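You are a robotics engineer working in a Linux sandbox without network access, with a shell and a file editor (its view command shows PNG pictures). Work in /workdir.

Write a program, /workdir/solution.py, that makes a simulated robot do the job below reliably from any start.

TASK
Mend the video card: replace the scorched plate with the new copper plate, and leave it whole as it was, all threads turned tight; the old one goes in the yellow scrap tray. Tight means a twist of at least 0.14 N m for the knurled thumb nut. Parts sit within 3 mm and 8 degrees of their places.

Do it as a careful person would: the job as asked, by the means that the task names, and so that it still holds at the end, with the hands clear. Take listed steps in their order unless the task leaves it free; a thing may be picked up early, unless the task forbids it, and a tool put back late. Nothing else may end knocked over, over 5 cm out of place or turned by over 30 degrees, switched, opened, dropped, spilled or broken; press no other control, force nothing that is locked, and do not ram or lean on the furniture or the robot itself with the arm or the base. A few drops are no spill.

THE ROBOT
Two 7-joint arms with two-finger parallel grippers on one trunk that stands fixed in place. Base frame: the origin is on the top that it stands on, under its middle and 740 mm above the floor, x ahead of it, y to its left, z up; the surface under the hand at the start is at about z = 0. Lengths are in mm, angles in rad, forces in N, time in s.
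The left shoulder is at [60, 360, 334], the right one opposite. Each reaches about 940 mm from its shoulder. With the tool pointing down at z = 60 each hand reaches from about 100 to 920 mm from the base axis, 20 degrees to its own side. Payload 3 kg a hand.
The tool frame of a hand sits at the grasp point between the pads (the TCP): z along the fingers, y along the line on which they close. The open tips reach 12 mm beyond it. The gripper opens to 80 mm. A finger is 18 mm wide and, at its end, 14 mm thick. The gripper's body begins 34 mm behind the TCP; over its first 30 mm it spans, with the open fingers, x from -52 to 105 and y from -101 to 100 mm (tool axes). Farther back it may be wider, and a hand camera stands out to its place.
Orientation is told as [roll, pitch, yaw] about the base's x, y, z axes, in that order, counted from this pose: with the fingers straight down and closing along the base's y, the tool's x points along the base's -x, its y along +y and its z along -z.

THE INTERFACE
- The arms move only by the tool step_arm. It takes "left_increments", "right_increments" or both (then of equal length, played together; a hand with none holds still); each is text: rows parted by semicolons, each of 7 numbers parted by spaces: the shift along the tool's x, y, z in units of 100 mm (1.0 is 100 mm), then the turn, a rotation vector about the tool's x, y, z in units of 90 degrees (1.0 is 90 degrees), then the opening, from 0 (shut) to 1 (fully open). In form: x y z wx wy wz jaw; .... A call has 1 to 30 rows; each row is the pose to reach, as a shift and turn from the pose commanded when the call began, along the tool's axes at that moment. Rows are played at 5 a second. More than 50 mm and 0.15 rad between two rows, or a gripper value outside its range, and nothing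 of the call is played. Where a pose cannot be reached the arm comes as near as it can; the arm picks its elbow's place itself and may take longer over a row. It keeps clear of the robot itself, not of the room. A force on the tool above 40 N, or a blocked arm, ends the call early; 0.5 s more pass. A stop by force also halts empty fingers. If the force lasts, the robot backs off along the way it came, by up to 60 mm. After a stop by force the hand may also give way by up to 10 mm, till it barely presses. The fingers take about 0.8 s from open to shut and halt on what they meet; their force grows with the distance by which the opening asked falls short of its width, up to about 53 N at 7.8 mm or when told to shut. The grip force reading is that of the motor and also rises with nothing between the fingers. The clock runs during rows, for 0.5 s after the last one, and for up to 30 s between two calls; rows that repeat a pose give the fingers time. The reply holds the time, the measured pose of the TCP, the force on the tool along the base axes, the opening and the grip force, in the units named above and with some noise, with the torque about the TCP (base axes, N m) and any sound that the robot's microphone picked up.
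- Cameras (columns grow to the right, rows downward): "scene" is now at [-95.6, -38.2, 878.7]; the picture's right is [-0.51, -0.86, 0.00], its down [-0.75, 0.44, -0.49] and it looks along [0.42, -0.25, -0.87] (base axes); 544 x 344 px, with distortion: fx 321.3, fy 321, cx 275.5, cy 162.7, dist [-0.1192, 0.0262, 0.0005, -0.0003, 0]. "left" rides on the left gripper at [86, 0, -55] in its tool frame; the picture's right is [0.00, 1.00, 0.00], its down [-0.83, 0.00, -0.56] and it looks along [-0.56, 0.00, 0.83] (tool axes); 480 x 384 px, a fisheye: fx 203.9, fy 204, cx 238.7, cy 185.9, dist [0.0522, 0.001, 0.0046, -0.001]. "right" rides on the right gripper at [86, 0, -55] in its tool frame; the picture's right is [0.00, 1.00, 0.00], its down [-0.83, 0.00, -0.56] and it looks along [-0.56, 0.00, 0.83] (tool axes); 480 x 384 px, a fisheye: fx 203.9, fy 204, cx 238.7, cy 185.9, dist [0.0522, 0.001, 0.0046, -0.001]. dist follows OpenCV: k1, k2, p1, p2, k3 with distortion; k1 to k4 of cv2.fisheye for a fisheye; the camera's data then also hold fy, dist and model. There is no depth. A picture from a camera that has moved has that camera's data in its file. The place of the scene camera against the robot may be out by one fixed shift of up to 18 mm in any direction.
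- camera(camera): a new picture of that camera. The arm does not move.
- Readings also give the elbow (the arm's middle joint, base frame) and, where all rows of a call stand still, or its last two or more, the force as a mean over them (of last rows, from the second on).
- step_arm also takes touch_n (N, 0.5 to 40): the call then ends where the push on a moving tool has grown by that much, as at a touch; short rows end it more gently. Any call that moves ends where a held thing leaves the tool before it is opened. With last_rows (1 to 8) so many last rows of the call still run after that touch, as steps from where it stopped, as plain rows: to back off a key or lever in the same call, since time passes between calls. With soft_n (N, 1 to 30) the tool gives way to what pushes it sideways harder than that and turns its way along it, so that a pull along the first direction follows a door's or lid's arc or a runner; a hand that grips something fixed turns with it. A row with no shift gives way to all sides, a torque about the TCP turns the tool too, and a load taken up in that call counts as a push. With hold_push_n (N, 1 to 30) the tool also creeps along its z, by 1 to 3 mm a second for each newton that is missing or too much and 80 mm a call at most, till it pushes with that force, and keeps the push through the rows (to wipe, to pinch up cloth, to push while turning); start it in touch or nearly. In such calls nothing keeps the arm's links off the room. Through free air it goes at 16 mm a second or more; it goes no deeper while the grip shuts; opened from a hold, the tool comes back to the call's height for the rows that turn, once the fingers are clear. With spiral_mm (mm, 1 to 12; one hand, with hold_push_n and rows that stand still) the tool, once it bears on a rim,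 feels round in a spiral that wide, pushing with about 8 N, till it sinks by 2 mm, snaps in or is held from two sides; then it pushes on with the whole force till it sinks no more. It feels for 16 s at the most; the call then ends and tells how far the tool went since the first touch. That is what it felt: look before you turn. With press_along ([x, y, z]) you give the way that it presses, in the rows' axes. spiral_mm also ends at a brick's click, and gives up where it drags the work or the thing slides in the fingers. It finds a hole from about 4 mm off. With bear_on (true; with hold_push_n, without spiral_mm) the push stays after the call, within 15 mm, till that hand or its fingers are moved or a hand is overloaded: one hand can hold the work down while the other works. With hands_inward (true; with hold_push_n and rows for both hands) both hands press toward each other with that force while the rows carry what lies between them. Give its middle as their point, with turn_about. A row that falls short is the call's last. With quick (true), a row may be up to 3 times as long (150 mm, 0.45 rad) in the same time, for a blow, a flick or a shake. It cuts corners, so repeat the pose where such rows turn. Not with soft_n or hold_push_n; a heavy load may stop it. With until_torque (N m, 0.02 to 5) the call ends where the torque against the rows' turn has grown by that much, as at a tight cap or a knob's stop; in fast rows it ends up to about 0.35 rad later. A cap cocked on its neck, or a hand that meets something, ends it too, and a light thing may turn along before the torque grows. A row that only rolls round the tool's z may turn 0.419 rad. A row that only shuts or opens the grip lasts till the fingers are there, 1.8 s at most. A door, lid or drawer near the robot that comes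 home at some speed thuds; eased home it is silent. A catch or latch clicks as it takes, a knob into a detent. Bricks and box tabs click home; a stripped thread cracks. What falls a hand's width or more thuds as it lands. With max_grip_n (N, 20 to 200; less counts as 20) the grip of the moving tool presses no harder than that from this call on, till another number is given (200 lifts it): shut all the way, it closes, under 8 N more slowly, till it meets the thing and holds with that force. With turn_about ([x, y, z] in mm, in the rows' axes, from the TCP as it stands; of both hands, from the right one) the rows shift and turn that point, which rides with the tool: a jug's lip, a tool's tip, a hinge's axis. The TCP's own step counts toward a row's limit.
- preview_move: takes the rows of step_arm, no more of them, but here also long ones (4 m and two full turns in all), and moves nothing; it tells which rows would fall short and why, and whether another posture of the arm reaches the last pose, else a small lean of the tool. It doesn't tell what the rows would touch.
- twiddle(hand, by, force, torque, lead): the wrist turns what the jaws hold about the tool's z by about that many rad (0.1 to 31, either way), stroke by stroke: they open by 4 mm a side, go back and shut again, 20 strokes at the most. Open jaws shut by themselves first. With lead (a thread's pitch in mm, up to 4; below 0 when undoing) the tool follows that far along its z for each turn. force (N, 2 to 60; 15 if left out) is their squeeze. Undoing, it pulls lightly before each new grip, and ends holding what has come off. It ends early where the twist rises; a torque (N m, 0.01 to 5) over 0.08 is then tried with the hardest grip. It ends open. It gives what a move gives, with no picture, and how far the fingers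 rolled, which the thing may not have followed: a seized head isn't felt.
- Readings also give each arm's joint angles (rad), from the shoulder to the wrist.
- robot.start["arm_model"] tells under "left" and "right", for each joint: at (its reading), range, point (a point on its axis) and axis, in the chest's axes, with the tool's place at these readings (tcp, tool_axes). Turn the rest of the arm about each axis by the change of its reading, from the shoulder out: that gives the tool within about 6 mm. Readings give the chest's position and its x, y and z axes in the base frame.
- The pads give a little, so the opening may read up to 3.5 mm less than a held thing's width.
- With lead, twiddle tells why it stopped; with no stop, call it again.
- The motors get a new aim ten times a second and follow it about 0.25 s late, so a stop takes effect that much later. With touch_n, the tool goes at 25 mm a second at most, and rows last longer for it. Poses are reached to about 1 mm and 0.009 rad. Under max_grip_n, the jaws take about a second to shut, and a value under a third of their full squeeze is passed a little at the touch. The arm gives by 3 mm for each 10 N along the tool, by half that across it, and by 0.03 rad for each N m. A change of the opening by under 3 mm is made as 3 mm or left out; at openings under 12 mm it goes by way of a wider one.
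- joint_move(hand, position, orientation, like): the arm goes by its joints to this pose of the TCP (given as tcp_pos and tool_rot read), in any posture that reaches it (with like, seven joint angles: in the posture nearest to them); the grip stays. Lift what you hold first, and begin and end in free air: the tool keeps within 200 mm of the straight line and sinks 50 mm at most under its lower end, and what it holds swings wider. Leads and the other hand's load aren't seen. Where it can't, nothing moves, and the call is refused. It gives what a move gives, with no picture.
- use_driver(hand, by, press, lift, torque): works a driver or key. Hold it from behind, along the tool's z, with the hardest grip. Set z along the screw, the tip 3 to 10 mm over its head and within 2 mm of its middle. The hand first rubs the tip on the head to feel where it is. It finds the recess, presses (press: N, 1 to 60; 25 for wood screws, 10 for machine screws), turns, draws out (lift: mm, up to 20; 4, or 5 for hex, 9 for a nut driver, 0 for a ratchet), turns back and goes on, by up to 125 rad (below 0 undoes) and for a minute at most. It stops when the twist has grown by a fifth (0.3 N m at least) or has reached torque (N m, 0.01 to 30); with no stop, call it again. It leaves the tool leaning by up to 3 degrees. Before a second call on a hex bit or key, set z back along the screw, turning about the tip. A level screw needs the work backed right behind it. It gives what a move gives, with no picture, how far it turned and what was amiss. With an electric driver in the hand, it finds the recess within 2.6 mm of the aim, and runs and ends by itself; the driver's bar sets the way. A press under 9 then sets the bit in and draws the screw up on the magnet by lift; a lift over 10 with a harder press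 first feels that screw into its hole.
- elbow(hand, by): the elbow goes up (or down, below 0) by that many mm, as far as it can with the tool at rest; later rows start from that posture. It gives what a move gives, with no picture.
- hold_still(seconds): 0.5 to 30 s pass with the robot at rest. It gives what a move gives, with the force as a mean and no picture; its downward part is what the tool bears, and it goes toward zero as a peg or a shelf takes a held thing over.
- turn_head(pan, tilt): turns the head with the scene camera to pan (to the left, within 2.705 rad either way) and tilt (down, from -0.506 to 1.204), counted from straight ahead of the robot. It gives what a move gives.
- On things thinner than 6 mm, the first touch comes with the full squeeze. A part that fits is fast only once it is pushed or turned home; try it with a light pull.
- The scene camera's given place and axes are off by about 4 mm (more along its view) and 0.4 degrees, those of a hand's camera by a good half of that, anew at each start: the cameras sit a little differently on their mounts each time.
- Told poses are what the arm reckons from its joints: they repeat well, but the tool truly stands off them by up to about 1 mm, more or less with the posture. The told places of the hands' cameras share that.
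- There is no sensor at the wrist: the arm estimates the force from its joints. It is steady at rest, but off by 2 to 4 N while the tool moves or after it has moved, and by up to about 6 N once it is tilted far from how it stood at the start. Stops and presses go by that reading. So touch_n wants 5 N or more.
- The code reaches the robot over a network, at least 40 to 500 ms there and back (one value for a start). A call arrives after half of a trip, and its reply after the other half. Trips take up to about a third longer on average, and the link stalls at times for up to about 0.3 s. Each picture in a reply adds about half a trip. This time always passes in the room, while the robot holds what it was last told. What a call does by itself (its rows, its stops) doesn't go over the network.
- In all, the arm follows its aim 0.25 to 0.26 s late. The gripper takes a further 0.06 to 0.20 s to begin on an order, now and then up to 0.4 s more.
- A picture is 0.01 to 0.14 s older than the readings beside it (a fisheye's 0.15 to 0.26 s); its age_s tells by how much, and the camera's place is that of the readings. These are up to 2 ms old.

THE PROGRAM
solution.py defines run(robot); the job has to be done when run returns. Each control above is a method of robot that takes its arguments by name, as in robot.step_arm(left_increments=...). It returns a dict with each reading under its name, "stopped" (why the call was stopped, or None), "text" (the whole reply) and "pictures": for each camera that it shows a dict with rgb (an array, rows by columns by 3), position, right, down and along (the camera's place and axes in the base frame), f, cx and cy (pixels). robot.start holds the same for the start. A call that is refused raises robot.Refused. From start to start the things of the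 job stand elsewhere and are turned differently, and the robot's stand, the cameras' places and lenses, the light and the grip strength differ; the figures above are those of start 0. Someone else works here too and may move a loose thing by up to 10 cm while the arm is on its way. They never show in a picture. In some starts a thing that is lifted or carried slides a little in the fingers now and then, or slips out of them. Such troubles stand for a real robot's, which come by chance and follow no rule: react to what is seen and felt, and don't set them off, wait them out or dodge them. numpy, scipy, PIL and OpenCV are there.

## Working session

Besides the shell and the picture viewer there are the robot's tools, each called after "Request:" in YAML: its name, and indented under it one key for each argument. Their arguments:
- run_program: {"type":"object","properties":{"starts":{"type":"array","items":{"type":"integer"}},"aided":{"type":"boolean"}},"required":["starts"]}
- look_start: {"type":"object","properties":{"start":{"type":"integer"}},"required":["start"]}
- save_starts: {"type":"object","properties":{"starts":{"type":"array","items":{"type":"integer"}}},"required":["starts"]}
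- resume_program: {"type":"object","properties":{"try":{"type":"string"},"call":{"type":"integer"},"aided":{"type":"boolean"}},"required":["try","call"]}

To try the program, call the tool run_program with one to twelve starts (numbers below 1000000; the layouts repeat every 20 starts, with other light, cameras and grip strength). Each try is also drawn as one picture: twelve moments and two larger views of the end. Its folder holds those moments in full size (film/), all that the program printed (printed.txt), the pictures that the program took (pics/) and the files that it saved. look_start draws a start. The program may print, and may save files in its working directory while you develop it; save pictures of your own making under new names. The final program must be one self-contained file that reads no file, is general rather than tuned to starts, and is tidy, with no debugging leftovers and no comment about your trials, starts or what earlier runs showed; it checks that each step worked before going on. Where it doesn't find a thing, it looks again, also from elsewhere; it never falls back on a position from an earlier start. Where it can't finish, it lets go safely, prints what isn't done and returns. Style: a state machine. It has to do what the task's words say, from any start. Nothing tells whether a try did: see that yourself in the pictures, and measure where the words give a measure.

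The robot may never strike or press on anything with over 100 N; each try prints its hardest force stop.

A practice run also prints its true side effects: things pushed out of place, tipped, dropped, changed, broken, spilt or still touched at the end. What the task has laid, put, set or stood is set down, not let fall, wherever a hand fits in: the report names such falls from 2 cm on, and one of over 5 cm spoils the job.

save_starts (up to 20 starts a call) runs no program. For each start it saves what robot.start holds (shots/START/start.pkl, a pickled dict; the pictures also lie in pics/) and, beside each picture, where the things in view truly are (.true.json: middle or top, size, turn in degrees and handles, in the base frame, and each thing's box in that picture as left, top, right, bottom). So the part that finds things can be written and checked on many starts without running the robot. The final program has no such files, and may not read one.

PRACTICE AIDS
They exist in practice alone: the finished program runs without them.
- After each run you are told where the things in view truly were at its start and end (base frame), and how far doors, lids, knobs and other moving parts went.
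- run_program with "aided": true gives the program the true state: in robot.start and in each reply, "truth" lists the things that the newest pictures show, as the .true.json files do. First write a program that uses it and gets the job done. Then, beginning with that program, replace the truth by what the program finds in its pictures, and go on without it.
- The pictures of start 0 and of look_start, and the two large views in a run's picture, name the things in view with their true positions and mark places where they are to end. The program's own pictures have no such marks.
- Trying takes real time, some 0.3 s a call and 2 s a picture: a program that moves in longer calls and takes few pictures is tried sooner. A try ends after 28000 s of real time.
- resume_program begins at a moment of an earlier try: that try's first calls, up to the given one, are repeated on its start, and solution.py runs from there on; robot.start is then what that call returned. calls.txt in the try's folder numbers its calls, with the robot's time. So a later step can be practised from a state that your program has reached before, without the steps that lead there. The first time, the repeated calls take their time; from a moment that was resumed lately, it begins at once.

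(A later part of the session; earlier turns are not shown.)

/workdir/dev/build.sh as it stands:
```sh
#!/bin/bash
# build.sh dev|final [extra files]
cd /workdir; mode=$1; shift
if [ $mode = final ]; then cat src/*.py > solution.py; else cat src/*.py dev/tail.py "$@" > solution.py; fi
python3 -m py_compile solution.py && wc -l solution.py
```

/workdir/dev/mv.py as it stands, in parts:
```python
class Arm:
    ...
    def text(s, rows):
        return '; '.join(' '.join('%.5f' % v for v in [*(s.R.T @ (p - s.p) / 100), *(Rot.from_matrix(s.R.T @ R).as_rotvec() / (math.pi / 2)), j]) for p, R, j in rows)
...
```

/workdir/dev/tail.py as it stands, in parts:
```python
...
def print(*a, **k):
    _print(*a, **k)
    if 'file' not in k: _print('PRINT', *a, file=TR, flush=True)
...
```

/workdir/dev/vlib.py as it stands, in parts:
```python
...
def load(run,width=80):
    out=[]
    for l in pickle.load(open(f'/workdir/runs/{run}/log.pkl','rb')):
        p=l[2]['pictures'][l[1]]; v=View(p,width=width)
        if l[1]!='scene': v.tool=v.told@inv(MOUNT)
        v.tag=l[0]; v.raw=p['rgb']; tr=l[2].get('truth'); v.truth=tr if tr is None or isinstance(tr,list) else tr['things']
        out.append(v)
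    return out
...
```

```bash
cd /workdir && cat src/55_things.py
```

```text
# ----------------------------------------------------------------------------- the things of the job

STUD_SPACING = 86.0
FAN_SPACING = 33.0
FAN_RECESS = 4.0
BOARD_TOP = 12.0
STUD_TOP = 65.5
SHROUD_TOP = 52.0
FAN_TOP = 48.0
SEAT_TOP = 20.0
NUT_TOP = 76.0
NUT_LOOSE_TOP = 81.0
NUT_AXIS_DEPTH = 9.75
HOLDER_TOP = 19.0
TRAY_FLOOR = 4.0
LEAFLET_WIDTH = 420.0
LEAFLET_LEAN = 0.47
CLEAR_FIT = 0.85
LEANS = tuple(pose(turn=turn) for turn in ((0, 0, 0), (0.3, 0, 0), (-0.3, 0, 0), (0, 0.2, 0), (0, -0.2, 0)))
# (x, y, top, length, width) of the card's base, lugs, board, edge connector, pocket and clamps.
CARD_PIECES = ((0, 0, 5, 226, 92), (0, 0, 9, 268, 24), (0, 0, 12, 202, 70), (-23, -38, 12, 88, 8), (0, 0, 17, 46, 46),
               (70, 38, 16, 18, 15), (70, -38, 16, 18, 15), (-70, 38, 16, 18, 15))


def shroud_walls():
    rim = rectangle(160, 58, 4)
    sides, ends = rim[rim[:, 2] == 0], rim[(rim[:, 2] != 0) & (np.abs(rim[:, 1]) > 11)]
    fans = [wall(circle(x, 22.6, 32, -1), 0, np.nan) for x in (-33, 33)]
    return np.vstack([wall(sides, 0, -10.5), wall(ends, 0, np.nan), *fans])


def overturned_shroud_outline():
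    rim = rectangle(153, 58, 4)
    sides, ends = rim[rim[:, 2] == 0], rim[(rim[:, 2] != 0) & (np.abs(rim[:, 1]) > 11)]
    fans = [wall(circle(x, 22.6, 24, -1), -26, -29) for x in (-33, 33)]
    boss = circle(86, 8, 24)
    boss = wall(boss[boss[:, 0] > 84], 0, -29)
    walls = [wall(sides, -19, -29), wall(ends, 0, np.nan), *fans, boss, boss * (-1, 1, -1, 1, 1, 1)]
    return walls_outline(np.vstack(walls), (0, 0))


def tipped_shroud_outline():
    """Its top stands upright, with the ends pointing along -y."""
    top, end = rectangle(147, 10.5, 6), rectangle(3, 18, 2) + (75, -14.5, 0, 0)
    boss = rectangle(16, 24, 3) + (86, -7, 0, 0)
    end = np.vstack([wall(end[end[:, 2] <= 0], 0, -58), wall(boss[boss[:, 2] > 0], -29, -29)])
    return walls_outline(np.vstack([wall(top[top[:, 2] == 0], 0, -58), end, end * (-1, 1, -1, 1, 1, 1)]), (0, 0))


def fan_marks():
    """Its hub and its screws."""
    screws = [circle(x, 1.9, 4) + (0, y, 0, 0) for x in (-21.6, 21.6) for y in (-21.6, 21.6)]
    return wall(np.vstack([circle(0, 8.1, 12), *screws]), 0, 0)


def sink_walls():
    """Its two eyes and their necks, the fans and the fins next to them, and its sides."""
    ring, neck, block = circle(86, 8, 24), rectangle(158, 13.6, 2), rectangle(125.8, 58, 4)
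    fin = block[block[:, 2] > 0] * (1, 1, -1, 1)
    eye = np.vstack([ring[ring[:, 0] > 82], circle(86, 3.1, 12, -1), neck[(neck[:, 0] > 73) & (neck[:, 2] == 0)]])
    end = np.vstack([wall(eye, -25, -25), wall(fin, -12, -12), fan_marks() + (FAN_SPACING, 0, 0, 0, 0, 0)])
    return np.vstack([end, end * (-1, 1, -1, 1, 1, 1), wall(block[block[:, 2] == 0][::3], -8, -28)])


def card_walls():
    """The long sides of its base, its edge connector, its clamps and its memory chips."""
    base = rectangle(226, 92, 6)
    walls = [wall(base[base[:, 2] == 0], 5, 0), wall(rectangle(87, 8, 4) + (-23, -38.5, 0, 0), 11.8, 10)]
    walls += [wall(rectangle(16, 13, 4) + (x, y, 0, 0), 16, 16) for x, y in ((70, 37), (70, -37), (-70, 37))]
    walls += [wall(rectangle(12, 14, 4) + (x, y, 0, 0), 13, 13) for x in (-52, -36, 36, 52) for y in (-16, 16)]
    return np.vstack(walls)


def lying_nut_outline(eye):
    """The rims, the hole and the flanks of a nut with its axis along x, as far as it doesn't hide them itself."""
    eye = eye + (0, 0, NUT_AXIS_DEPTH)
    towards, distance = math.atan2(eye[2], eye[1]), math.hypot(eye[1], eye[2])
    rows = []
    for x, radius, count in ((9, 9.9, 24), (-9, 9.9, 24), (-15, 6.6, 16), (9, 2.6, 8), (-15, 2.6, 8)):
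        edge_on = abs(eye[0] - x) < 0.3 * distance
        rows += [(x, radius, angle, np.sign(x)) for angle in np.arange(count) * 2 * math.pi / count
                 if not edge_on or radius * math.cos(angle) > 3]
    for radius, xs in ((9.9, range(-8, 9, 2)), (6.6, (-14, -12.5, -11))):
        rows += [(x, radius, side * math.acos(min(1.0, radius / distance)), 0) for x in xs for side in (-1, 1)]
    x, radius, angle, end = np.array(rows).T
    cos, sin = np.cos(angle + towards), np.sin(angle + towards)
    points = np.stack([x, radius * cos, radius * sin], -1)
    rays = points + np.linspace(1, 28, 14)[:, None, None] * (eye - points) / norm(eye - points, axis=-1, keepdims=True)
    girth = 9.6 * (np.abs(rays[..., 0]) < 8.8) + 6.3 * (np.abs(rays[..., 0] + 11.8) < 3)
    seen = (norm(rays[..., 1:], axis=-1) >= girth).all(0)
    normals, tangents = np.stack([end, cos, sin], -1), np.stack([end == 0, -sin * end, cos * end], -1)
    return points[seen] - (0, 0, NUT_AXIS_DEPTH), normals[seen], tangents[seen]


def unrolled(place):
    """A lying nut's pose turned about its axis, so that its top is up."""
    axis = place @ level(0, 0, -NUT_AXIS_DEPTH)
    return level(*axis[:3, 3], yaw_of(axis)) @ pose(turn=(0, -math.asin(axis[2, 0]), 0)) @ level(0, 0, NUT_AXIS_DEPTH)


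def grip_pose(yaw, depth, along, pitch):
    """The tool in a part's frame, with its camera's side raised by pitch and its tips so deep under the top."""
    tip = 12 * math.cos(pitch) + 9 * abs(math.sin(pitch))
    return level(0, 0, 0, yaw) @ level(along, 0, tip - depth) @ FINGERS_DOWN @ pose(turn=(0, pitch, 0))


@dataclasses.dataclass(eq=False)
class Kind:
    """A kind of thing, how it looks and how it is gripped. A thing's pose is that of the middle of its top."""

    size: tuple
    period: float  # the turn that leaves it the same, 0 if any does
    face: tuple  # the size of its top
    colour: object
    outline: object  # a function of the eye, or rows of walls
    channels: tuple  # images in which its outline may show
    patches: tuple = ()  # (x, length, width) of what has its colour, if not the whole top
    hollow: float = 0.0  # how far under the top that lies
    pieces: tuple = None  # as a box has them
    tries: int = 2  # of fitting the outline, from guesses a little apart
    spins: int = 1  # of each guess, if its colour doesn't tell how it is turned
    sure: float = 0.45  # the least share of the outline that must show
    sure_held: float = None  # the same between the fingers, if they hide most of it
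    rests: tuple = LEANS  # ways in which it may lie on something uneven, from a pose that fits roughly
    blur: float = 0.0  # what one view can't tell of its place
    lean: float = 0.75  # how far it may lean while it is carried
    opening: float = 80.0
    holds: tuple = ()  # (cost, depth, shift along it, pitch) of its grips
    spares: tuple = ()  # (frame, width, holds) of grips that will only do to lay it aside
    righted: object = None  # of a fallen thing: the pose over the table from which it settles nearer to upright

    def __post_init__(self):
        yaws = sorted({*self.same_looks().round(6), round(math.pi, 6)})
        self.grips = [(cost, grip_pose(yaw, *hold)) for cost, *hold in self.holds for yaw in yaws]
        self.spare_grips, self.spare_widths = [], {}
        for (frame, width, holds), yaw in itertools.product(self.spares, yaws):
            for cost, *hold in holds:
                grip = frame @ grip_pose(yaw, *hold)
                self.spare_grips.append((cost, grip))
                self.spare_widths[id(grip)] = width
        if not callable(self.outline):
            self.outline = walls_outline(self.outline, self.face)
        self.patches = self.patches or ((0, *self.face),)
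        self.is_long = self.size[0] > 2 * self.size[1]
        self.depth = max((hold[1] for hold in self.holds + sum((spare[2] for spare in self.spares), ())), default=0.0)
        spans = (np.linspace(-side, side, 2 + side // 20) / 2 for side in self.size[:2])
        self.underside = grid(*spans, -self.size[2]).reshape(-1, 3)
        self.body = np.vstack([self.underside * (1, 1, share) for share in (0, 0.5, 1)])

    def width_in(self, grip):
        return self.spare_widths.get(id(grip), self.size[1])

    def opening_round(self, width):
        return self.opening + width - self.size[1]

    def same_looks(self):
        return np.arange(0, 2 * math.pi - 0.01, self.period or math.pi / 6)

    def fit(self, views, guess, spread=LYING_FLAT, frame=None):
        """The pose near a guess that fits the views, and how sure it is that this thing lies there."""
        spread = tuple(spread[:5]) + (spread[5] if self.period else 1e-5,)
        axes, chance, best = guess if frame is None else frame, np.random.default_rng(0), (guess, 0.0)
        face = np.array([grid(*(np.linspace(-side, side, 8) / 2 for side in size)) + (x, 0, -self.hollow)
                         for x, *size in self.patches])
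        for attempt, channel in zip(range(self.tries), itertools.cycle(self.channels)):
            nudge = chance.normal(0, np.minimum(spread, (3, 3, 4, 0.03, 0.03, 0.04))) * (attempt >= len(self.channels))
            start = axes @ pose(nudge[:3], nudge[3:]) @ inv(axes) @ guess
            place, quality, _ = fit_outline(views, self, channel, start, spread, 7.0, frame)
            if frame is None:
                quality *= min(1.0, float(mean_of(colour_at(views, self.colour, carry(place, face)), least=8)) / 0.45)
            if quality > best[1] + 0.03:
                best = place, quality
            if quality > CLEAR_FIT:
                break
        return best

    def fit_held(self, view, guess):
        """The same for a thing between the pads, where it can do little but sink and, if it is long, tip.

        From straight above its sinking doesn't show.
        """
        ray = guess[:3, 3] - view.eye
        spread = (1.2, 1, 0.1 + 10 * (1 - ray[2] ** 2 / (ray @ ray)), 0.005, 0.3 if self.is_long else 0.005, 0.01)
        return self.fit([view], guess, spread, level(*view.tool[:3, 3], yaw_of(view.tool)))

    def guesses(self, views, near, z, reach, count=4):
        """Poses at a height round a point where the thing's colour shows in about its shape."""
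        step = max(2.0, self.face[1] / 12)
        offsets = np.arange(-reach - self.face[0], reach + self.face[0], step)
        points = grid(near[0] + offsets, near[1] + offsets, z)
        seen = mean_of(colour_at(views, self.colour, points), 0).astype(np.float32)
        half = math.ceil(0.75 * self.face[0] / step) + 3
        patch = grid(*[np.arange(-half, half + 1) * step] * 2)
        yaws, scores = np.arange(0, max(self.period, 0.1), 0.13), []
        for yaw in yaws:
            turned = carry(level(0, 0, 0, -yaw), patch)[..., :2]
            beyond = np.min([(np.abs(turned - (x, 0)) - np.array(size) / 2).max(-1) for x, *size in self.patches], 0)
            inside, round_it = beyond < 0, (beyond > step) & (beyond < 4 * step)
            kernel = inside / inside.sum() - round_it / round_it.sum()
            scores.append(cv2.filter2D(seen, -1, kernel.astype(np.float32)))
        score = np.max(scores, 0) * (norm(points[..., :2] - near[:2], axis=-1) < reach)
        for _ in range(count):
            cell = np.unravel_index(score.argmax(), score.shape)
            if score[cell] < 0.12:
                return
            yaw = yaws[np.argmax([layer[cell] for layer in scores])]
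            for turn in np.arange(self.spins) * self.period / self.spins:
                yield level(*points[cell], yaw + turn)
            score[norm(points - points[cell], axis=-1) < 0.7 * self.face[0]] = 0

    def find(self, views, near, z, reach, spread=LYING_FLAT):
        """The pose of the thing within reach of a point, or None."""
        fits = [self.fit(views, guess, spread) for guess in self.guesses(views, near, z, reach)]
        place, quality = max(fits, key=lambda fit: fit[1], default=(None, 0.0))
        return place if quality > self.sure else None


FAN_WALLS = np.vstack([fan_marks(), wall(rectangle(52, 52, 8), 0, np.nan)])
NUT_WALLS = np.vstack([wall(circle(0, 9.9, 24), 0, 0), wall(circle(0, 2.6, 8, -1), 0, 0)])
PLATE_WALLS = np.vstack([wall(rectangle(40, 40, 3), 0, 0), wall(rectangle(40, 40, 3), np.nan, -6)])
PLATE_HOLDS = ((0, 4.5, 0, 0.0), (5, 4.5, 0, 0.2), (10, 4.5, 0, 0.4), (14, 4.5, 0, 0.5), (17, 4.5, 0, 0.58),
               (19, 4.5, 0, 0.65), (21, 4.5, 0, 0.72), (18, 3, 8, 0.3), (18, 3, -8, -0.3), (20, 3, 8, 0.45),
               (22, 3, 8, 0.58), (24, 3, 12, 0.52), (25, 3, 12, 0.62))
SHROUD = Kind((188, 58, 29), math.pi, (160, 58), red, shroud_walls(), (redness,),
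              pieces=((0, 0, 0, 160, 58, 29), (0, 0, 0, 188, 16, 29)),
              holds=((0, 11, 0, 0.0), (6, 11, 15, 0.0), (8, 11, 0, 0.15), (9, 11, 25, 0.15), (12, 11, 38, 0.2),
                     (16, 11, 52, 0.25), (18, 11, 52, 0.4), (10, 7, 0, 0.0), (22, 11, 68, 0.2)),
              spares=((np.eye(4), 16, ((28, 11, 91, 0.0), (30, 11, 92.5, 0.2))),))
# A fallen shroud is pinched by an end wall and rolled: from its back onto its side, and from there onto its feet.
OVERTURNED_SHROUD = Kind((188, 58, 29), math.pi, (160, 58), red, overturned_shroud_outline(), (redness,),
                         hollow=25.0, sure=0.55, lean=1.9, righted=pose((0, -15, 29), (math.pi / 2, 0, 0)),
                         spares=[(level(x, y, 0, math.pi / 2), 3, ((0, 15, 0, -0.45), (3, 15, 0, -0.3),
                                                                   (6, 15, 0, 0.6)))
                                 for x in (-75, 75) for y in (-24, 24)])
TIPPED_SHROUD = Kind((188, 48, 58), 2 * math.pi, (160, 10), red, tipped_shroud_outline(), (redness,),
                     pieces=((0, -9, 0, 188, 29, 58),), spins=8, sure=0.55, lean=1.9,
                     righted=pose((0, -9, 50), (1.05, 0, 0)),
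                     spares=[(level(x, -19, 0, math.pi / 2), 3, ((0, 15, 0, -0.25), (4, 15, 0, 0.0), (6, 15, 0, 0.25)))
                             for x in (-75, 75)])
SINK = Kind((188, 58, 28), math.pi, (118, 52), deep_blue, sink_walls(), (any_colour, whiteness),
            patches=((-33, 11, 11), (33, 11, 11)), tries=24, sure=0.55, lean=0.35,
            pieces=((-33, 0, 0, 52, 52, 8), (33, 0, 0, 52, 52, 8), (0, 0, -8, 126, 58, 20), (0, 0, -25, 188, 16, 3)),
            holds=((0, 24, 0, 0.15), (3, 24, 12, 0.2), (7, 24, 24, 0.25), (13, 24, 36, 0.3), (16, 24, 42, 0.2),
                   (19, 24, 48, 0.2), (24, 24, 53, 0.2), (9, 20, 0, 0.1), (14, 15, 0, 0.0), (24, 15, 22, 0.1)))
FAN = Kind((52, 52, 12), math.pi / 2, (52, 52), deep_blue, FAN_WALLS, (any_colour,), patches=((0, 11, 11),),
           tries=3, spins=6, sure=0.65, sure_held=0.45, opening=64.0,
           holds=((0, 6, 0, 0.0), (5, 6, 0, 0.2), (10, 6, 0, 0.4), (14, 6, 10, 0.2), (18, 6, 10, 0.4)))
FAN.grips = [(cost, grip) for cost, grip in FAN.grips if abs(grip[1, 1]) > 0.9]  # no finger fits between the fans
NUT = Kind((20, 20, 24), 0, (17, 17), pale, NUT_WALLS, (whiteness, any_colour), tries=12, sure=0.6, blur=2.5,
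           opening=38.0, holds=((0, 20, 0, 0.0), (5, 20, 0, -0.12), (9, 20, 0, 0.25), (13, 10, 0, 0.0)),
           spares=((np.eye(4), 20, ((24, 18, 0, 0.5), (30, 18, 0, 0.7))),))
# A lying nut's pose is that of the top of its knob. A slanting grip lets the hand stand it up on its stud.
LYING_NUT = Kind((30, 20, 19), 2 * math.pi, (18, 12), pale, lying_nut_outline, (any_colour, whiteness),
                 pieces=((-3, 0, 0, 24, 20, 19),), spins=8, sure=0.55, sure_held=0.3, lean=1.9, opening=38.0,
                 rests=tuple(level(0, 0, 0, yaw) @ pose(turn=(0, pitch, 0))
                             for yaw in (0, math.pi) for pitch in (0, 0.35, -0.35)),
                 holds=((0, 17, 2.5, 0.72), (2, 17, 2.5, 0.62), (6, 17, -1.5, -0.42), (10, 17, 1, 0.3),
                        (14, 17, 0, 0.0), (7, 13, 2.5, 0.72), (12, 13, -1.5, -0.42), (16, 12, 0, 0.0)),
                 spares=[(level(-3 * math.sin(turn), 0, 0, turn), width,
                          ((cost, 16, 0, 0.0), (cost + 6, 12, 0, 0.0), (cost + 8, 16, 0, 0.4), (cost + 12, 16, 0, 0.7),
                           (cost + 14, 15, 0, -0.35)))
                         for turn, width, cost in zip(np.arange(1, 8) * math.pi / 8, (26, 29, 29, 24, 29, 29, 26),
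                                                      (24, 30, 26, 18, 26, 30, 24))])
KNOB_IN_NUT = pose((0, 0, -9), (0, -math.pi / 2, 0)) @ level(0, 0, NUT_AXIS_DEPTH)
NEW_PLATE = Kind((40, 40, 6), math.pi / 2, (40, 40), copper, PLATE_WALLS, (any_colour, warmth), tries=8,
                 opening=51.0, holds=PLATE_HOLDS)
OLD_PLATE = Kind((40, 40, 6), math.pi / 2, (40, 40), brown, wall(rectangle(40, 40, 3), 0, np.nan), (warmth, darkness),
                 blur=2.0, opening=51.0, holds=PLATE_HOLDS)
TRAY = Kind((104, 104, 24), math.pi / 2, (104, 104), yellow, wall(rectangle(104, 104, 8), 0, -24), (yellowness,),
            pieces=((0, 0, -20, 104, 104, 4), (50, 0, 0, 4, 104, 24), (-50, 0, 0, 4, 104, 24),
                    (0, 50, 0, 104, 4, 24), (0, -50, 0, 104, 4, 24)))
BARE_CARD = Kind((226, 92, 0), 2 * math.pi, (0, 0), None, card_walls(), (any_colour,))


class Part:
    """A loose thing: where it is, where it was at first, and how far it has been dealt with.

    Each of the ways in which it may lie counts as a kind; the first is the usual one.
    """

    def __init__(self, name, room, *kinds):
        self.name, self.room, self.kinds, self.kind = name, room, kinds, kinds[0]
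        self.place = self.home = None
        self.fitted = self.tight = False

    def put(self, place):
        self.place = place
        self.room.low[self.name] = Box(place, self.kind.size, self.kind.pieces)

    def begin_at(self, place):
        self.home = place
        self.put(place)

    def is_at(self, place, within):
        return norm(self.place[:3, 3] - place[:3, 3]) < within

    def is_parked(self):
        return self.kind.righted is None and self.place[2, 3] < self.kind.size[2] + 4


def red_patches(view):
    """Where a view shows large red patches on a blue ground, the likeliest first."""
    count, labels = cv2.connectedComponents(cv2.dilate(red(view).astype(np.uint8), np.ones((3, 3))))
    found = []
    for label in range(1, count):
        pixels = np.argwhere(labels == label)[:, ::-1]
        middle = view.on_plane(pixels.mean(0), SHROUD_TOP)
        if len(pixels) > 25 and norm(middle[:2]) < 900:
            ground = mean_of(colour_at([view], blue, middle * (1, 1, 0) + grid(*[np.linspace(-130, 130, 14)] * 2)))
            found.append((len(pixels) * (float(ground) + 0.02), middle))
    return [middle for _, middle in sorted(found, key=lambda item: -item[0])]


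def find_leaflet(views, card):
    """The pose of the middle of the leaflet's lower edge, with y pointing behind it, or None.

    Seen from the front it is a pale band of known width with the coloured table before and beside it.
    """
    step, half = 5.0, LEAFLET_WIDTH / 2
    offsets = np.arange(-600, 600, step)
    x, y = np.moveaxis(grid(np.arange(-56, 57) * step, np.arange(-8, 9) * step)[..., :2], -1, 0)
    band = (np.abs(x) < half) & (y > 0) & (y < 30)
    before = (np.abs(x) < half) & (y < 0) & (y > -30)
    beside = (np.abs(x) > half + 12) & (np.abs(y - 5) < 20)
    ground = grid(offsets, offsets)
    seen = mean_of(colour_at(views, paper, carry(card, ground)), 0).astype(np.float32)
    best, best_score = None, 0.45
    for yaw in np.arange(-0.7, 0.7, 0.02):
        cells = (carry(level(0, 0, 0, yaw), ground)[..., :2] - offsets[0]) / step
        turned = cv2.remap(seen, cells.astype(np.float32), None, cv2.INTER_LINEAR)
        inside, *outside = (cv2.filter2D(turned, -1, (part / part.sum()).astype(np.float32))
                            for part in (band, before, beside & (x < 0), beside & (x > 0)))
        score = inside - outside[0] - 0.25 * (outside[1] + outside[2])
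        score *= (np.abs(ground[..., 0]) < 250) & (np.abs(ground[..., 1] - 210) < 160)
        cell = np.unravel_index(score.argmax(), score.shape)
        if score[cell] > best_score:
            best, best_score = card @ level(0, 0, 0, yaw) @ level(*ground[cell]), score[cell]
    return best


def leaflet_solids(edge):
    face = edge @ pose(turn=(-LEAFLET_LEAN, 0, 0)) @ level(0, 10, 300)
    return [Box(face, (LEAFLET_WIDTH + 30, 20, 300)), Box(edge @ level(0, 170, 268), (LEAFLET_WIDTH + 30, 70, 268))]


def holder_solid(views, plate):
    """The copper plate lies on one of two posts on a pink board."""
    far_half = grid(np.linspace(0, 65, 8), np.linspace(-28, 28, 7), -8)
    ways = [at_height(plate, 13) @ level(0, 0, 0, yaw) @ level(39, 0) for yaw in NEW_PLATE.same_looks()]
    holder = max(ways, key=lambda way: mean_of(colour_at(views, pink, carry(way, far_half))))
    return Box(holder, (150, 70, 13), ((0, 0, -8, 150, 70, 5), (-39, 0, 0, 24, 24, 13), (39, 0, 0, 24, 24, 13)))


def card_solids(card):
    pieces = [(x, y, top - 18, length, width, top) for x, y, top, length, width in CARD_PIECES]
    solids = {'board': Box(card @ level(0, 0, 18), (262, 86, 18), pieces),
              'bracket': Box(card @ level(-101, 0, 28), (4, 76, 28))}
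    for end in (-1, 1):
        solids[f'stud {end}'] = Box(card @ level(end * STUD_SPACING, 0, STUD_TOP), (8, 8, STUD_TOP))
    return solids
```

```bash
cd /workdir && python3 - <<'E'
import json,glob,os
d='runs/049_start211/'
t={int(l.split()[0]):l.split()[1] for l in open(d+'calls.txt')}
fs=sorted(glob.glob(d+'pics/*.json'),key=lambda f:int(os.path.basename(f).split('_')[0]))
out=[]
for f in fs:
    n=int(os.path.basename(f).split('_')[0]); j=json.load(open(f))
    if float(t.get(n,0))>900: out.append('%d t%s %s'%(n,t.get(n),[round(x) for x in j['position']]))
print(' | '.join(out))
E
```

```text
447 t914.1 [174, -314, 204] | 454 t935.7 [325, -384, 204] | 463 t948.4 [217, -381, 153] | 469 t958.2 [217, -382, 150] | 472 t961.9 [217, -382, 150] | 473 t963.7 [217, -382, 150] | 478 t975.6 [255, -384, 209] | 479 t981.0 [255, -384, 209] | 492 t1003.8 [102, -743, 142] | 498 t1012.1 [103, -743, 134] | 509 t1027.0 [254, -787, 193] | 513 t1033.9 [252, -787, 142] | 519 t1073.4 [252, -788, 134] | 522 t1076.9 [242, -352, 172] | 532 t1091.1 [241, -367, 189] | 541 t1133.8 [106, -743, 189] | 545 t1140.8 [102, -742, 142] | 552 t1158.2 [102, -742, 133] | 563 t1181.0 [258, -664, 204] | 566 t1191.0 [181, -590, 205] | 569 t1195.6 [91, -649, 205] | 572 t1198.6 [129, -749, 205] | 579 t1207.1 [148, -697, 136] | 584 t1239.0 [187, -621, 205] | 587 t1244.0 [197, -729, 204] | 592 t1249.5 [82, -608, 205] | 595 t1253.7 [45, -709, 205] | 601 t1268.8 [152, -698, 143] | 607 t1278.6 [154, -695, 136] | 619 t1301.8 [243, -352, 171] | 627 t1309.4 [76, -752, 193] | 633 t1320.5 [146, -733, 204] | 636 t1322.2 [84, -647, 204] | 639 t1326.4 [-15, -689, 204] | 642 t1333.0 [5, -795, 204] | 647 t1342.1 [22, -822, 205] | 650 t1343.7 [2, -716, 204] | 653 t1347.8 [100, -674, 204] | 656 t1354.5 [163, -761, 205] |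 660 t1358.8 [95, -630, 204] | 663 t1368.8 [124, -733, 205] | 667 t1374.2 [-11, -636, 205] | 670 t1378.4 [-29, -742, 205] | 675 t1391.8 [8, -638, 143] | 681 t1398.0 [9, -639, 138] | 684 t1404.9 [9, -637, 130] | 698 t1433.7 [-24, -725, 204] | 701 t1443.7 [38, -811, 204] | 705 t1451.2 [46, -644, 204] | 708 t1453.2 [140, -695, 204] | 712 t1461.3 [156, -764, 204] | 715 t1464.3 [128, -867, 204] | 719 t1472.3 [64, -712, 204] | 722 t1483.5 [-8, -793, 203] | 727 t1493.6 [-6, -771, 204] | 730 t1500.5 [-35, -669, 204] | 734 t1505.3 [59, -617, 204] | 737 t1509.7 [130, -698, 204] | 744 t1523.1 [76, -755, 141] | 750 t1528.7 [76, -755, 134] | 753 t1532.5 [243, -351, 172] | 760 t1551.2 [243, -353, 175] | 768 t1565.4 [163, -756, 192] | 772 t1572.4 [161, -756, 141] | 778 t1580.5 [161, -756, 133] | 781 t1584.9 [242, -352, 172] | 787 t1592.8 [241, -366, 190] | 795 t1602.7 [256, -788, 189] | 799 t1638.3 [253, -788, 142] | 806 t1645.5 [252, -788, 134] | 809 t1652.1 [243, -353, 172] | 814 t1688.3 [243, -356, 175] | 822 t1698.7 [241, -372, 191] | 830 t1710.2 [102, -740, 193] | 834 t1748.3 [102, -742, 142] | 840 t1756.6 [102, -742, 134] | 854 t1803.9 [189, -767, 204] | 857 t1807.9 [85, -740, 204] | 860 t1812.2 [89, -633, 204] | 864 t1847.3 [194, -613, 204] | 869 t1854.0 [152, -574, 380] | 872 t1858.1 [258, -591, 380] | 876 t1862.4 [112, -673, 379] | 879 t1897.5 [200, -734, 379] | 886 t1905.9 [214, -432, 379] | 890 t1911.3 [218, -326, 379] | 894 t1943.9 [318, -460, 380] | 897 t1948.0 [367, -364, 380] | 903 t1957.8 [185, -609, 204] | 906 t1991.5 [83, -641, 204] | 909 t1993.0 [92, -748, 204] | 912 t1997.2 [198, -762, 204] | 918 t2008.1 [116, -766, 379] | 921 t2021.7 [220, -743, 379] | 925 t2025.9 [71, -669, 379] | 928 t2030.1 [156, -603, 379] | 934 t2038.4 [210, -335, 380] | 938 t2055.3 [220, -442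, 380] | 941 t2057.3 [325, -456, 381] | 944 t2062.8 [362, -356, 380] | 951 t2070.6 [166, -767, 204] | 954 t2074.3 [62, -791, 205] | 957 t2078.6 [16, -694, 204] | 960 t2101.0 [100, -628, 204] | 964 t2104.7 [99, -632, 204] | 967 t2108.9 [182, -700, 204] | 971 t2115.7 [14, -698, 204] | 974 t2119.9 [60, -794, 204] | 978 t2128.0 [42, -743, 205] | 982 t2134.9 [118, -818, 204] | 986 t2140.3 [99, -652, 204] | 989 t2156.3 [200, -688, 204] | 996 t2167.3 [186, -740, 204] | 999 t2171.5 [161, -636, 204] | 1002 t2182.9 [54, -637, 204] | 1005 t2188.0 [32, -742, 204] | 1011 t2196.6 [85, -790, 115] | 1017 t2206.3 [82, -791, 110] | 1020 t2210.2 [144, -742, 111] | 1035 t2262.4 [172, -674, 205] | 1038 t2264.3 [157, -780, 204] | 1042 t2271.1 [72, -637, 205] | 1045 t2277.2 [12, -726, 204] | 1049 t2284.0 [88, -806, 205] | 1052 t2292.3 [45, -708, 205] | 1055 t2298.6 [131, -644, 204] | 1058 t2303.8 [212, -714, 204] | 1062 t2306.7 [142, -661, 204] | 1065 t2313.8 [195, -754, 204] | 1069 t2322.4 [40, -692, 205] | 1072 t2324.3 [47, -799, 204] | 1079 t2332.9 [126, -728, 141] | 1085 t2347.2 [125, -728, 133] | 1088 t2359.3 [243, -351, 172] | 1099 t2376.8 [245, -353, 173] | 1106 t2389.5 [103, -741, 192]
```

```bash
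cd /workdir && python3 - <<'E'
from PIL import Image, ImageDraw
d='runs/049_start211/pics/'
ns=[479,519,522,532,619,753,760,781,787,809,814,1099]
W=Image.new('RGB',(480*4,384*3))
for i,n in enumerate(ns):
    im=Image.open(d+'%03d_right.png'%n).convert('RGB'); ImageDraw.Draw(im).text((5,5),str(n),fill=(255,255,0))
    W.paste(im,(480*(i%4),384*(i//4)))
W.save('tmp/v211.png')
E
sed -n '519,545p;750,790p;1085,1109p' runs/049_start211/calls.txt | tr '\n' ';'; cat src/40_arm.py
```

```text
519 1073.4 s preview_move;520 1075.1 s step_arm;521 1075.2 s camera;522 1076.9 s step_arm;523 1078.7 s joint_move;524 1078.9 s preview_move;525 1080.2 s step_arm;526 1080.3 s camera;527 1083.1 s joint_move;528 1084.3 s step_arm;529 1084.5 s camera;530 1087.2 s joint_move;531 1089.9 s joint_move;532 1091.1 s step_arm;533 1091.3 s camera;534 1094.0 s joint_move;535 1095.3 s step_arm;536 1095.5 s camera;537 1127.4 s joint_move;538 1129.7 s joint_move;539 1132.0 s joint_move;540 1132.2 s preview_move;541 1133.8 s step_arm;542 1134.0 s camera;543 1135.9 s step_arm;544 1139.2 s step_arm;545 1140.8 s step_arm;750 1528.7 s step_arm;751 1529.9 s step_arm;752 1531.2 s step_arm;753 1532.5 s step_arm;754 1534.0 s step_arm;755 1540.5 s step_arm;756 1543.1 s step_arm;757 1543.3 s camera;758 1544.6 s step_arm;759 1546.1 s preview_move;760 1551.2 s step_arm;761 1553.7 s step_arm;762 1556.0 s step_arm;763 1557.7 s step_arm;764 1560.7 s step_arm;765 1560.9 s camera;766 1563.6 s joint_move;767 1563.8 s preview_move;768 1565.4 s step_arm;769 1565.5 s camera;770 1566.5 s step_arm;771 1569.8 s step_arm;772 1572.4 s step_arm;773 1573.7 s step_arm;774 1576.2 s step_arm;775 1576.3 s camera;776 1576.8 s preview_move;777 1578.7 s step_arm;778 1580.5 s step_arm;779 1581.8 s step_arm;780 1583.5 s joint_move;781 1584.9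 s joint_move;782 1586.5 s joint_move;783 1588.1 s joint_move;784 1589.6 s joint_move;785 1591.1 s joint_move;786 1592.7 s joint_move;787 1592.8 s preview_move;788 1594.2 s step_arm;789 1594.4 s camera;790 1597.2 s joint_move;1085 2347.2 s step_arm;1086 2351.7 s step_arm;1087 2352.6 s step_arm;1088 2359.3 s joint_move;1089 2360.8 s joint_move;1090 2363.0 s joint_move;1091 2365.2 s joint_move;1092 2367.4 s joint_move;1093 2368.8 s joint_move;1094 2370.3 s joint_move;1095 2371.9 s joint_move;1096 2373.4 s joint_move;1097 2375.0 s joint_move;1098 2375.2 s preview_move;1099 2376.8 s step_arm;1100 2379.3 s step_arm;1101 2381.8 s step_arm;1102 2383.4 s step_arm;1103 2386.5 s step_arm;1104 2386.6 s camera;1105 2388.1 s joint_move;1106 2389.5 s joint_move;1107 2390.9 s joint_move;1108 2392.4 s joint_move;1109 2393.8 s joint_move;# ----------------------------------------------------------------------------- moving an arm

REST = np.array([-1.2, -0.15, 0.0, 1.9, 0.0, 1.8, -0.8])
ROLL_STEP = 0.4
TURN_STEP = 0.14
HOP = 0.4
SOFT_GRIP = 20
FULL_GRIP = 200
GIVE_PER_NEWTON = 0.15
GIVE_PER_TWIST = 0.03


class Trouble(Exception):
    """A step did not work out; the job looks again and tries anew."""


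class NoWay(Trouble):
    """The arm can't get to where it is needed."""


class Bumped(Trouble):
    """The arm has met something on a way that seemed free."""


def rows_text(start, rows):
    """(pose, opening) rows as the robot takes them, with turns that count on past a half turn."""
    lines, before = [], np.zeros(3)
    for tool, jaw in rows:
        step = inv(start) @ tool
        turn = turn_of(step)
        axis = turn / max(norm(turn), 1e-9)
        before = min((turn, turn - 2 * math.pi * axis), key=lambda choice: norm(choice - before))
        lines.append(' '.join('%.5f' % value for value in (*step[:3, 3] / 100, *before / (math.pi / 2), jaw)))
    return '; '.join(lines)


def rolled(tool, angle, rise=0.0):
    """Close poses that turn the tool clockwise about the upright through its grasp point while it rises."""
    axis, step = (np.array([0.0, 0.0, 1.0]), ROLL_STEP) if tilt_of(tool) < 0.05 else (-tool[2, :3], TURN_STEP)
    count = math.ceil(abs(angle) / step)
    return [shifted(tool @ pose(turn=axis * angle * i / count), z=rise * i / count) for i in range(1, count + 1)]


class Arm:
    """One arm: its readings, the pose it was last told, its camera and its moves."""

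    def __init__(self, robot, hand, room):
        self.robot, self.hand, self.room = robot, hand, room
        self.take(robot.start)
        self.aim = self.tool.copy()
        self.jaw = min(1.0, self.width / 80)
        self.lens_shift, self.calibrated = np.zeros(6), False
        self.whites = [white_of(robot.start['pictures'][hand])]

    def take(self, reply):
        def reading(name):
            return np.array(reply[f'{self.hand}_{name}'], float)

        self.stopped = reply['stopped']
        self.tool = pose(reading('tcp_pos'), Rotation.from_euler('xyz', reading('tool_rot')).as_rotvec()) @ FINGERS_DOWN
        self.force = reading('mean force' if f'{self.hand}_mean force' in reply else 'force')
        self.twist = reading('moment')[2]
        self.width = float(reading('grip_width'))
        self.joints = self.room.joints[self.hand] = reading('joint angles')

    def look(self):
        picture = self.robot.camera(camera=self.hand)['pictures'][self.hand]
        if self.tool[2, 3] > UNSEEN_HEIGHT:
            self.whites.append(white_of(picture))
        return View(picture, self.lens_shift, self.tool, self.width, np.median(self.whites, 0))

    def play(self, rows, **options):
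        """Plays (pose, opening) rows; tells whether the arm got to the last one."""
        for first in range(0, len(rows), 30):
            part = rows[first:first + 30]
            self.take(self.robot.step_arm(**{self.hand + '_increments': rows_text(self.aim, part)}, **options))
            self.aim, self.jaw = part[-1]
            distance, angle = gap(self.aim, self.tool)
            if self.stopped or distance > 6 or angle > 0.06:
                self.aim = self.tool.copy()
                return False
        return True

    def move(self, *path, speed=120.0, jaw=None, rest=0, **options):
        jaw = self.jaw if jaw is None else jaw
        tools = densify([self.aim, *path], speed / 5, TURN_STEP)
        return self.play([(tool, jaw) for tool in tools + tools[-1:] * rest], **options)

    def set_jaw(self, width, **options):
        return self.play([(self.aim, min(1.0, width / 80))] * 3, **options)

    def shut(self):
        """Shuts the fingers, softly at first: if one of them meets a fixed thing early, the arm has time to give."""
        return self.set_jaw(0, max_grip_n=SOFT_GRIP) and self.set_jaw(0, max_grip_n=FULL_GRIP)

    def settle(self, target, lever=10.0, close=0.35):
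        """Corrects the aim till the tool stands at a pose that it is near, coming down on it each time."""
        for _ in range(5):
            miss = inv(self.tool) @ target
            ends = np.array([(-lever, 0, 0), (lever, 0, 0)])
            if norm((carry(miss, ends) - ends) * (1, 1, 0.6), axis=-1).max() < close:
                return
            aim = self.aim @ blend(np.eye(4), miss, 0.65)
            if not self.move(shifted(aim, z=4), aim, speed=40, rest=1):
                raise Trouble('the hand did not get to its place')

    def lower(self, depth, force=5.0, free=0.0):
        """Goes straight down till it touches, slowly after the stretch that should be free; tells whether it did."""
        for stretch, speed in ((free, 16), (depth - max(free, 0.0), 8)):
            if stretch > 0:
                self.move(shifted(self.aim, z=-stretch), speed=speed, touch_n=force)
                if self.stopped:
                    return True
        return False

    def feel_round(self, radius, force=5.0):
        """Bears down and feels round in a spiral for the opening that the held thing fits."""
        down = self.aim[2, :3] * -1
        self.play([(self.aim, self.jaw)] * 3, hold_push_n=force, spiral_mm=radius, press_along=down.tolist())
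        self.aim = self.tool.copy()

    def give_way(self):
        """Eases a strain on the tool by going where it is pushed and twisted."""
        for _ in range(3):
            x, y = self.tool[:2, 3]
            turned = level(x, y, 0, GIVE_PER_TWIST * self.twist) @ shifted(self.tool, -x, -y)
            self.move(shifted(turned, *GIVE_PER_NEWTON * self.force[:2]), rest=2)
            self.aim = self.tool.copy()

    def hover(self, tool, rise, **options):
        """Goes up or down to a height over a pose."""
        now = self.aim[2, 3] - tool[2, 3]
        rises = np.linspace(now, rise, 2 + int(abs(rise - now) / 22))[1:]
        return self.move(*(raised(self.hand, tool, height) for height in rises), **options)

    def rise(self, height=TRAVEL_HEIGHT, **options):
        if self.aim[2, 3] < height - 1:
            self.hover(self.aim, height - self.aim[2, 3], **options)

    def can_follow(self, path):
        rows = densify([self.aim, *path], 400, 1.5)
        if len(rows) > 30:
            rows = rows[:3] + rows[3:-3:math.ceil((len(rows) - 6) / 24)] + rows[-3:]
        text = rows_text(self.aim, [(tool, self.jaw) for tool in rows])
        return 'would fall short' not in self.robot.preview_move(**{self.hand + '_increments': text})['text']

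    def hop(self, joints):
        tool = tool_pose(self.hand, joints)
        angles = Rotation.from_matrix((tool @ FINGERS_DOWN)[:3, :3]).as_euler('xyz')
        try:
            self.take(self.robot.joint_move(hand=self.hand, position=tool[:3, 3].tolist(),
                                            orientation=angles.tolist(), like=joints.tolist()))
        except self.robot.Refused:
            return False
        arrived = not self.stopped and gap(tool, self.tool)[0] < 6
        self.aim = tool if arrived else self.tool.copy()
        if self.stopped:
            raise Bumped('the arm met something on its way')
        return arrived and norm(np.subtract(*link_frames([joints, self.joints])[0]), axis=-1).max() < 35

    def travel(self, goal, seeds=(0, 1, 2)):
        """Goes to a posture through free air, in hops short enough to keep to the route; tells whether it got there."""
        for seed in seeds:
            route = self.room.route(self.hand, self.joints, goal, seed)
            if route is None:
                continue
            hops = []
            for a, b in zip([self.joints] + route, route):
                count = max(1, math.ceil(np.abs((b - a) * JOINT_WEIGHTS).max() / HOP))
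                hops += [a + (b - a) * i / count for i in range(1, count + 1)]
            if all(self.hop(joints) for joints in hops):
                return True
        return False

    def stand_by(self):
        self.rise()
        return self.travel(REST)

    def get_ready(self, options, wanted=6):
        """Travels to the start of the best (cost, path, detail) option that it can follow; gives the detail.

        After one that fails it tries those in other postures first, and narrow routes last.
        """
        self.rise()
        plans, unreached = self.room.plans(self.hand, options, wanted), []
        for _ in range(min(6, len(plans))):
            posture, path, detail = plans.pop(0)
            if not self.travel(posture, seeds=(0, 1)):
                unreached.append((posture, path, detail))
            elif self.can_follow(path):
                return detail
            plans.sort(key=lambda plan: np.abs((plan[0] - posture) * JOINT_WEIGHTS).max() < 0.5)
        for posture, path, detail in unreached:
            if self.travel(posture, seeds=(2,)) and self.can_follow(path):
                return detail
        raise NoWay('the arm found no way')

    def way_on(self, options):
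        """The detail of the best option that the arm can follow as it stands."""
        for _, path, detail in self.room.plans(self.hand, options, 3, from_here=True)[:8]:
            if self.can_follow(path):
                return detail
        raise NoWay('the arm found no way on')
```

View /workdir/tmp/v211.png

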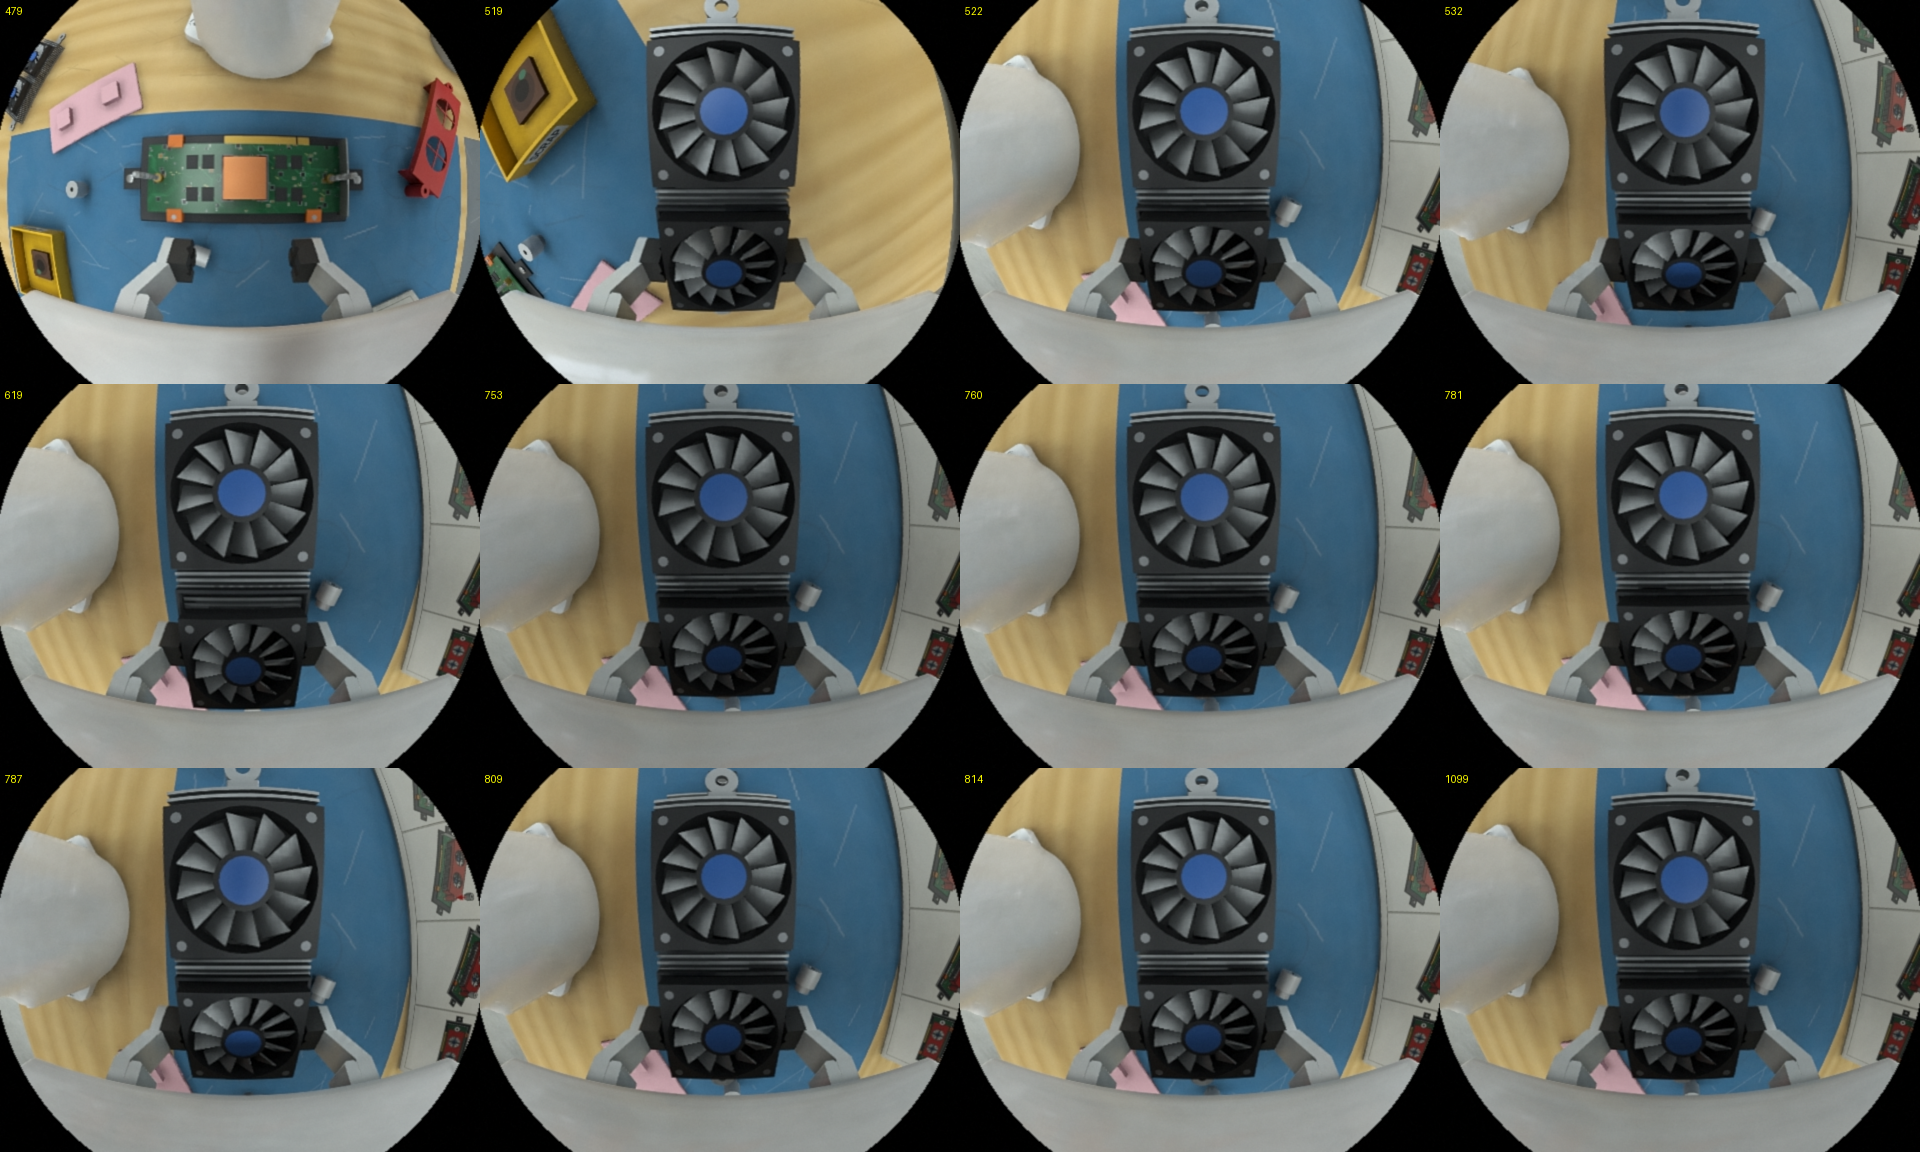

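```bash
cd /workdir && diff -r src tmp/src_final && cp solution.py tmp/solution_final_049.py && cat > dev/x_same.py <<'E'
MOST_TROUBLES_IN_A_STEP = 12
E
dev/build.sh dev dev/x_same.py
```

```text
2467 solution.py
```

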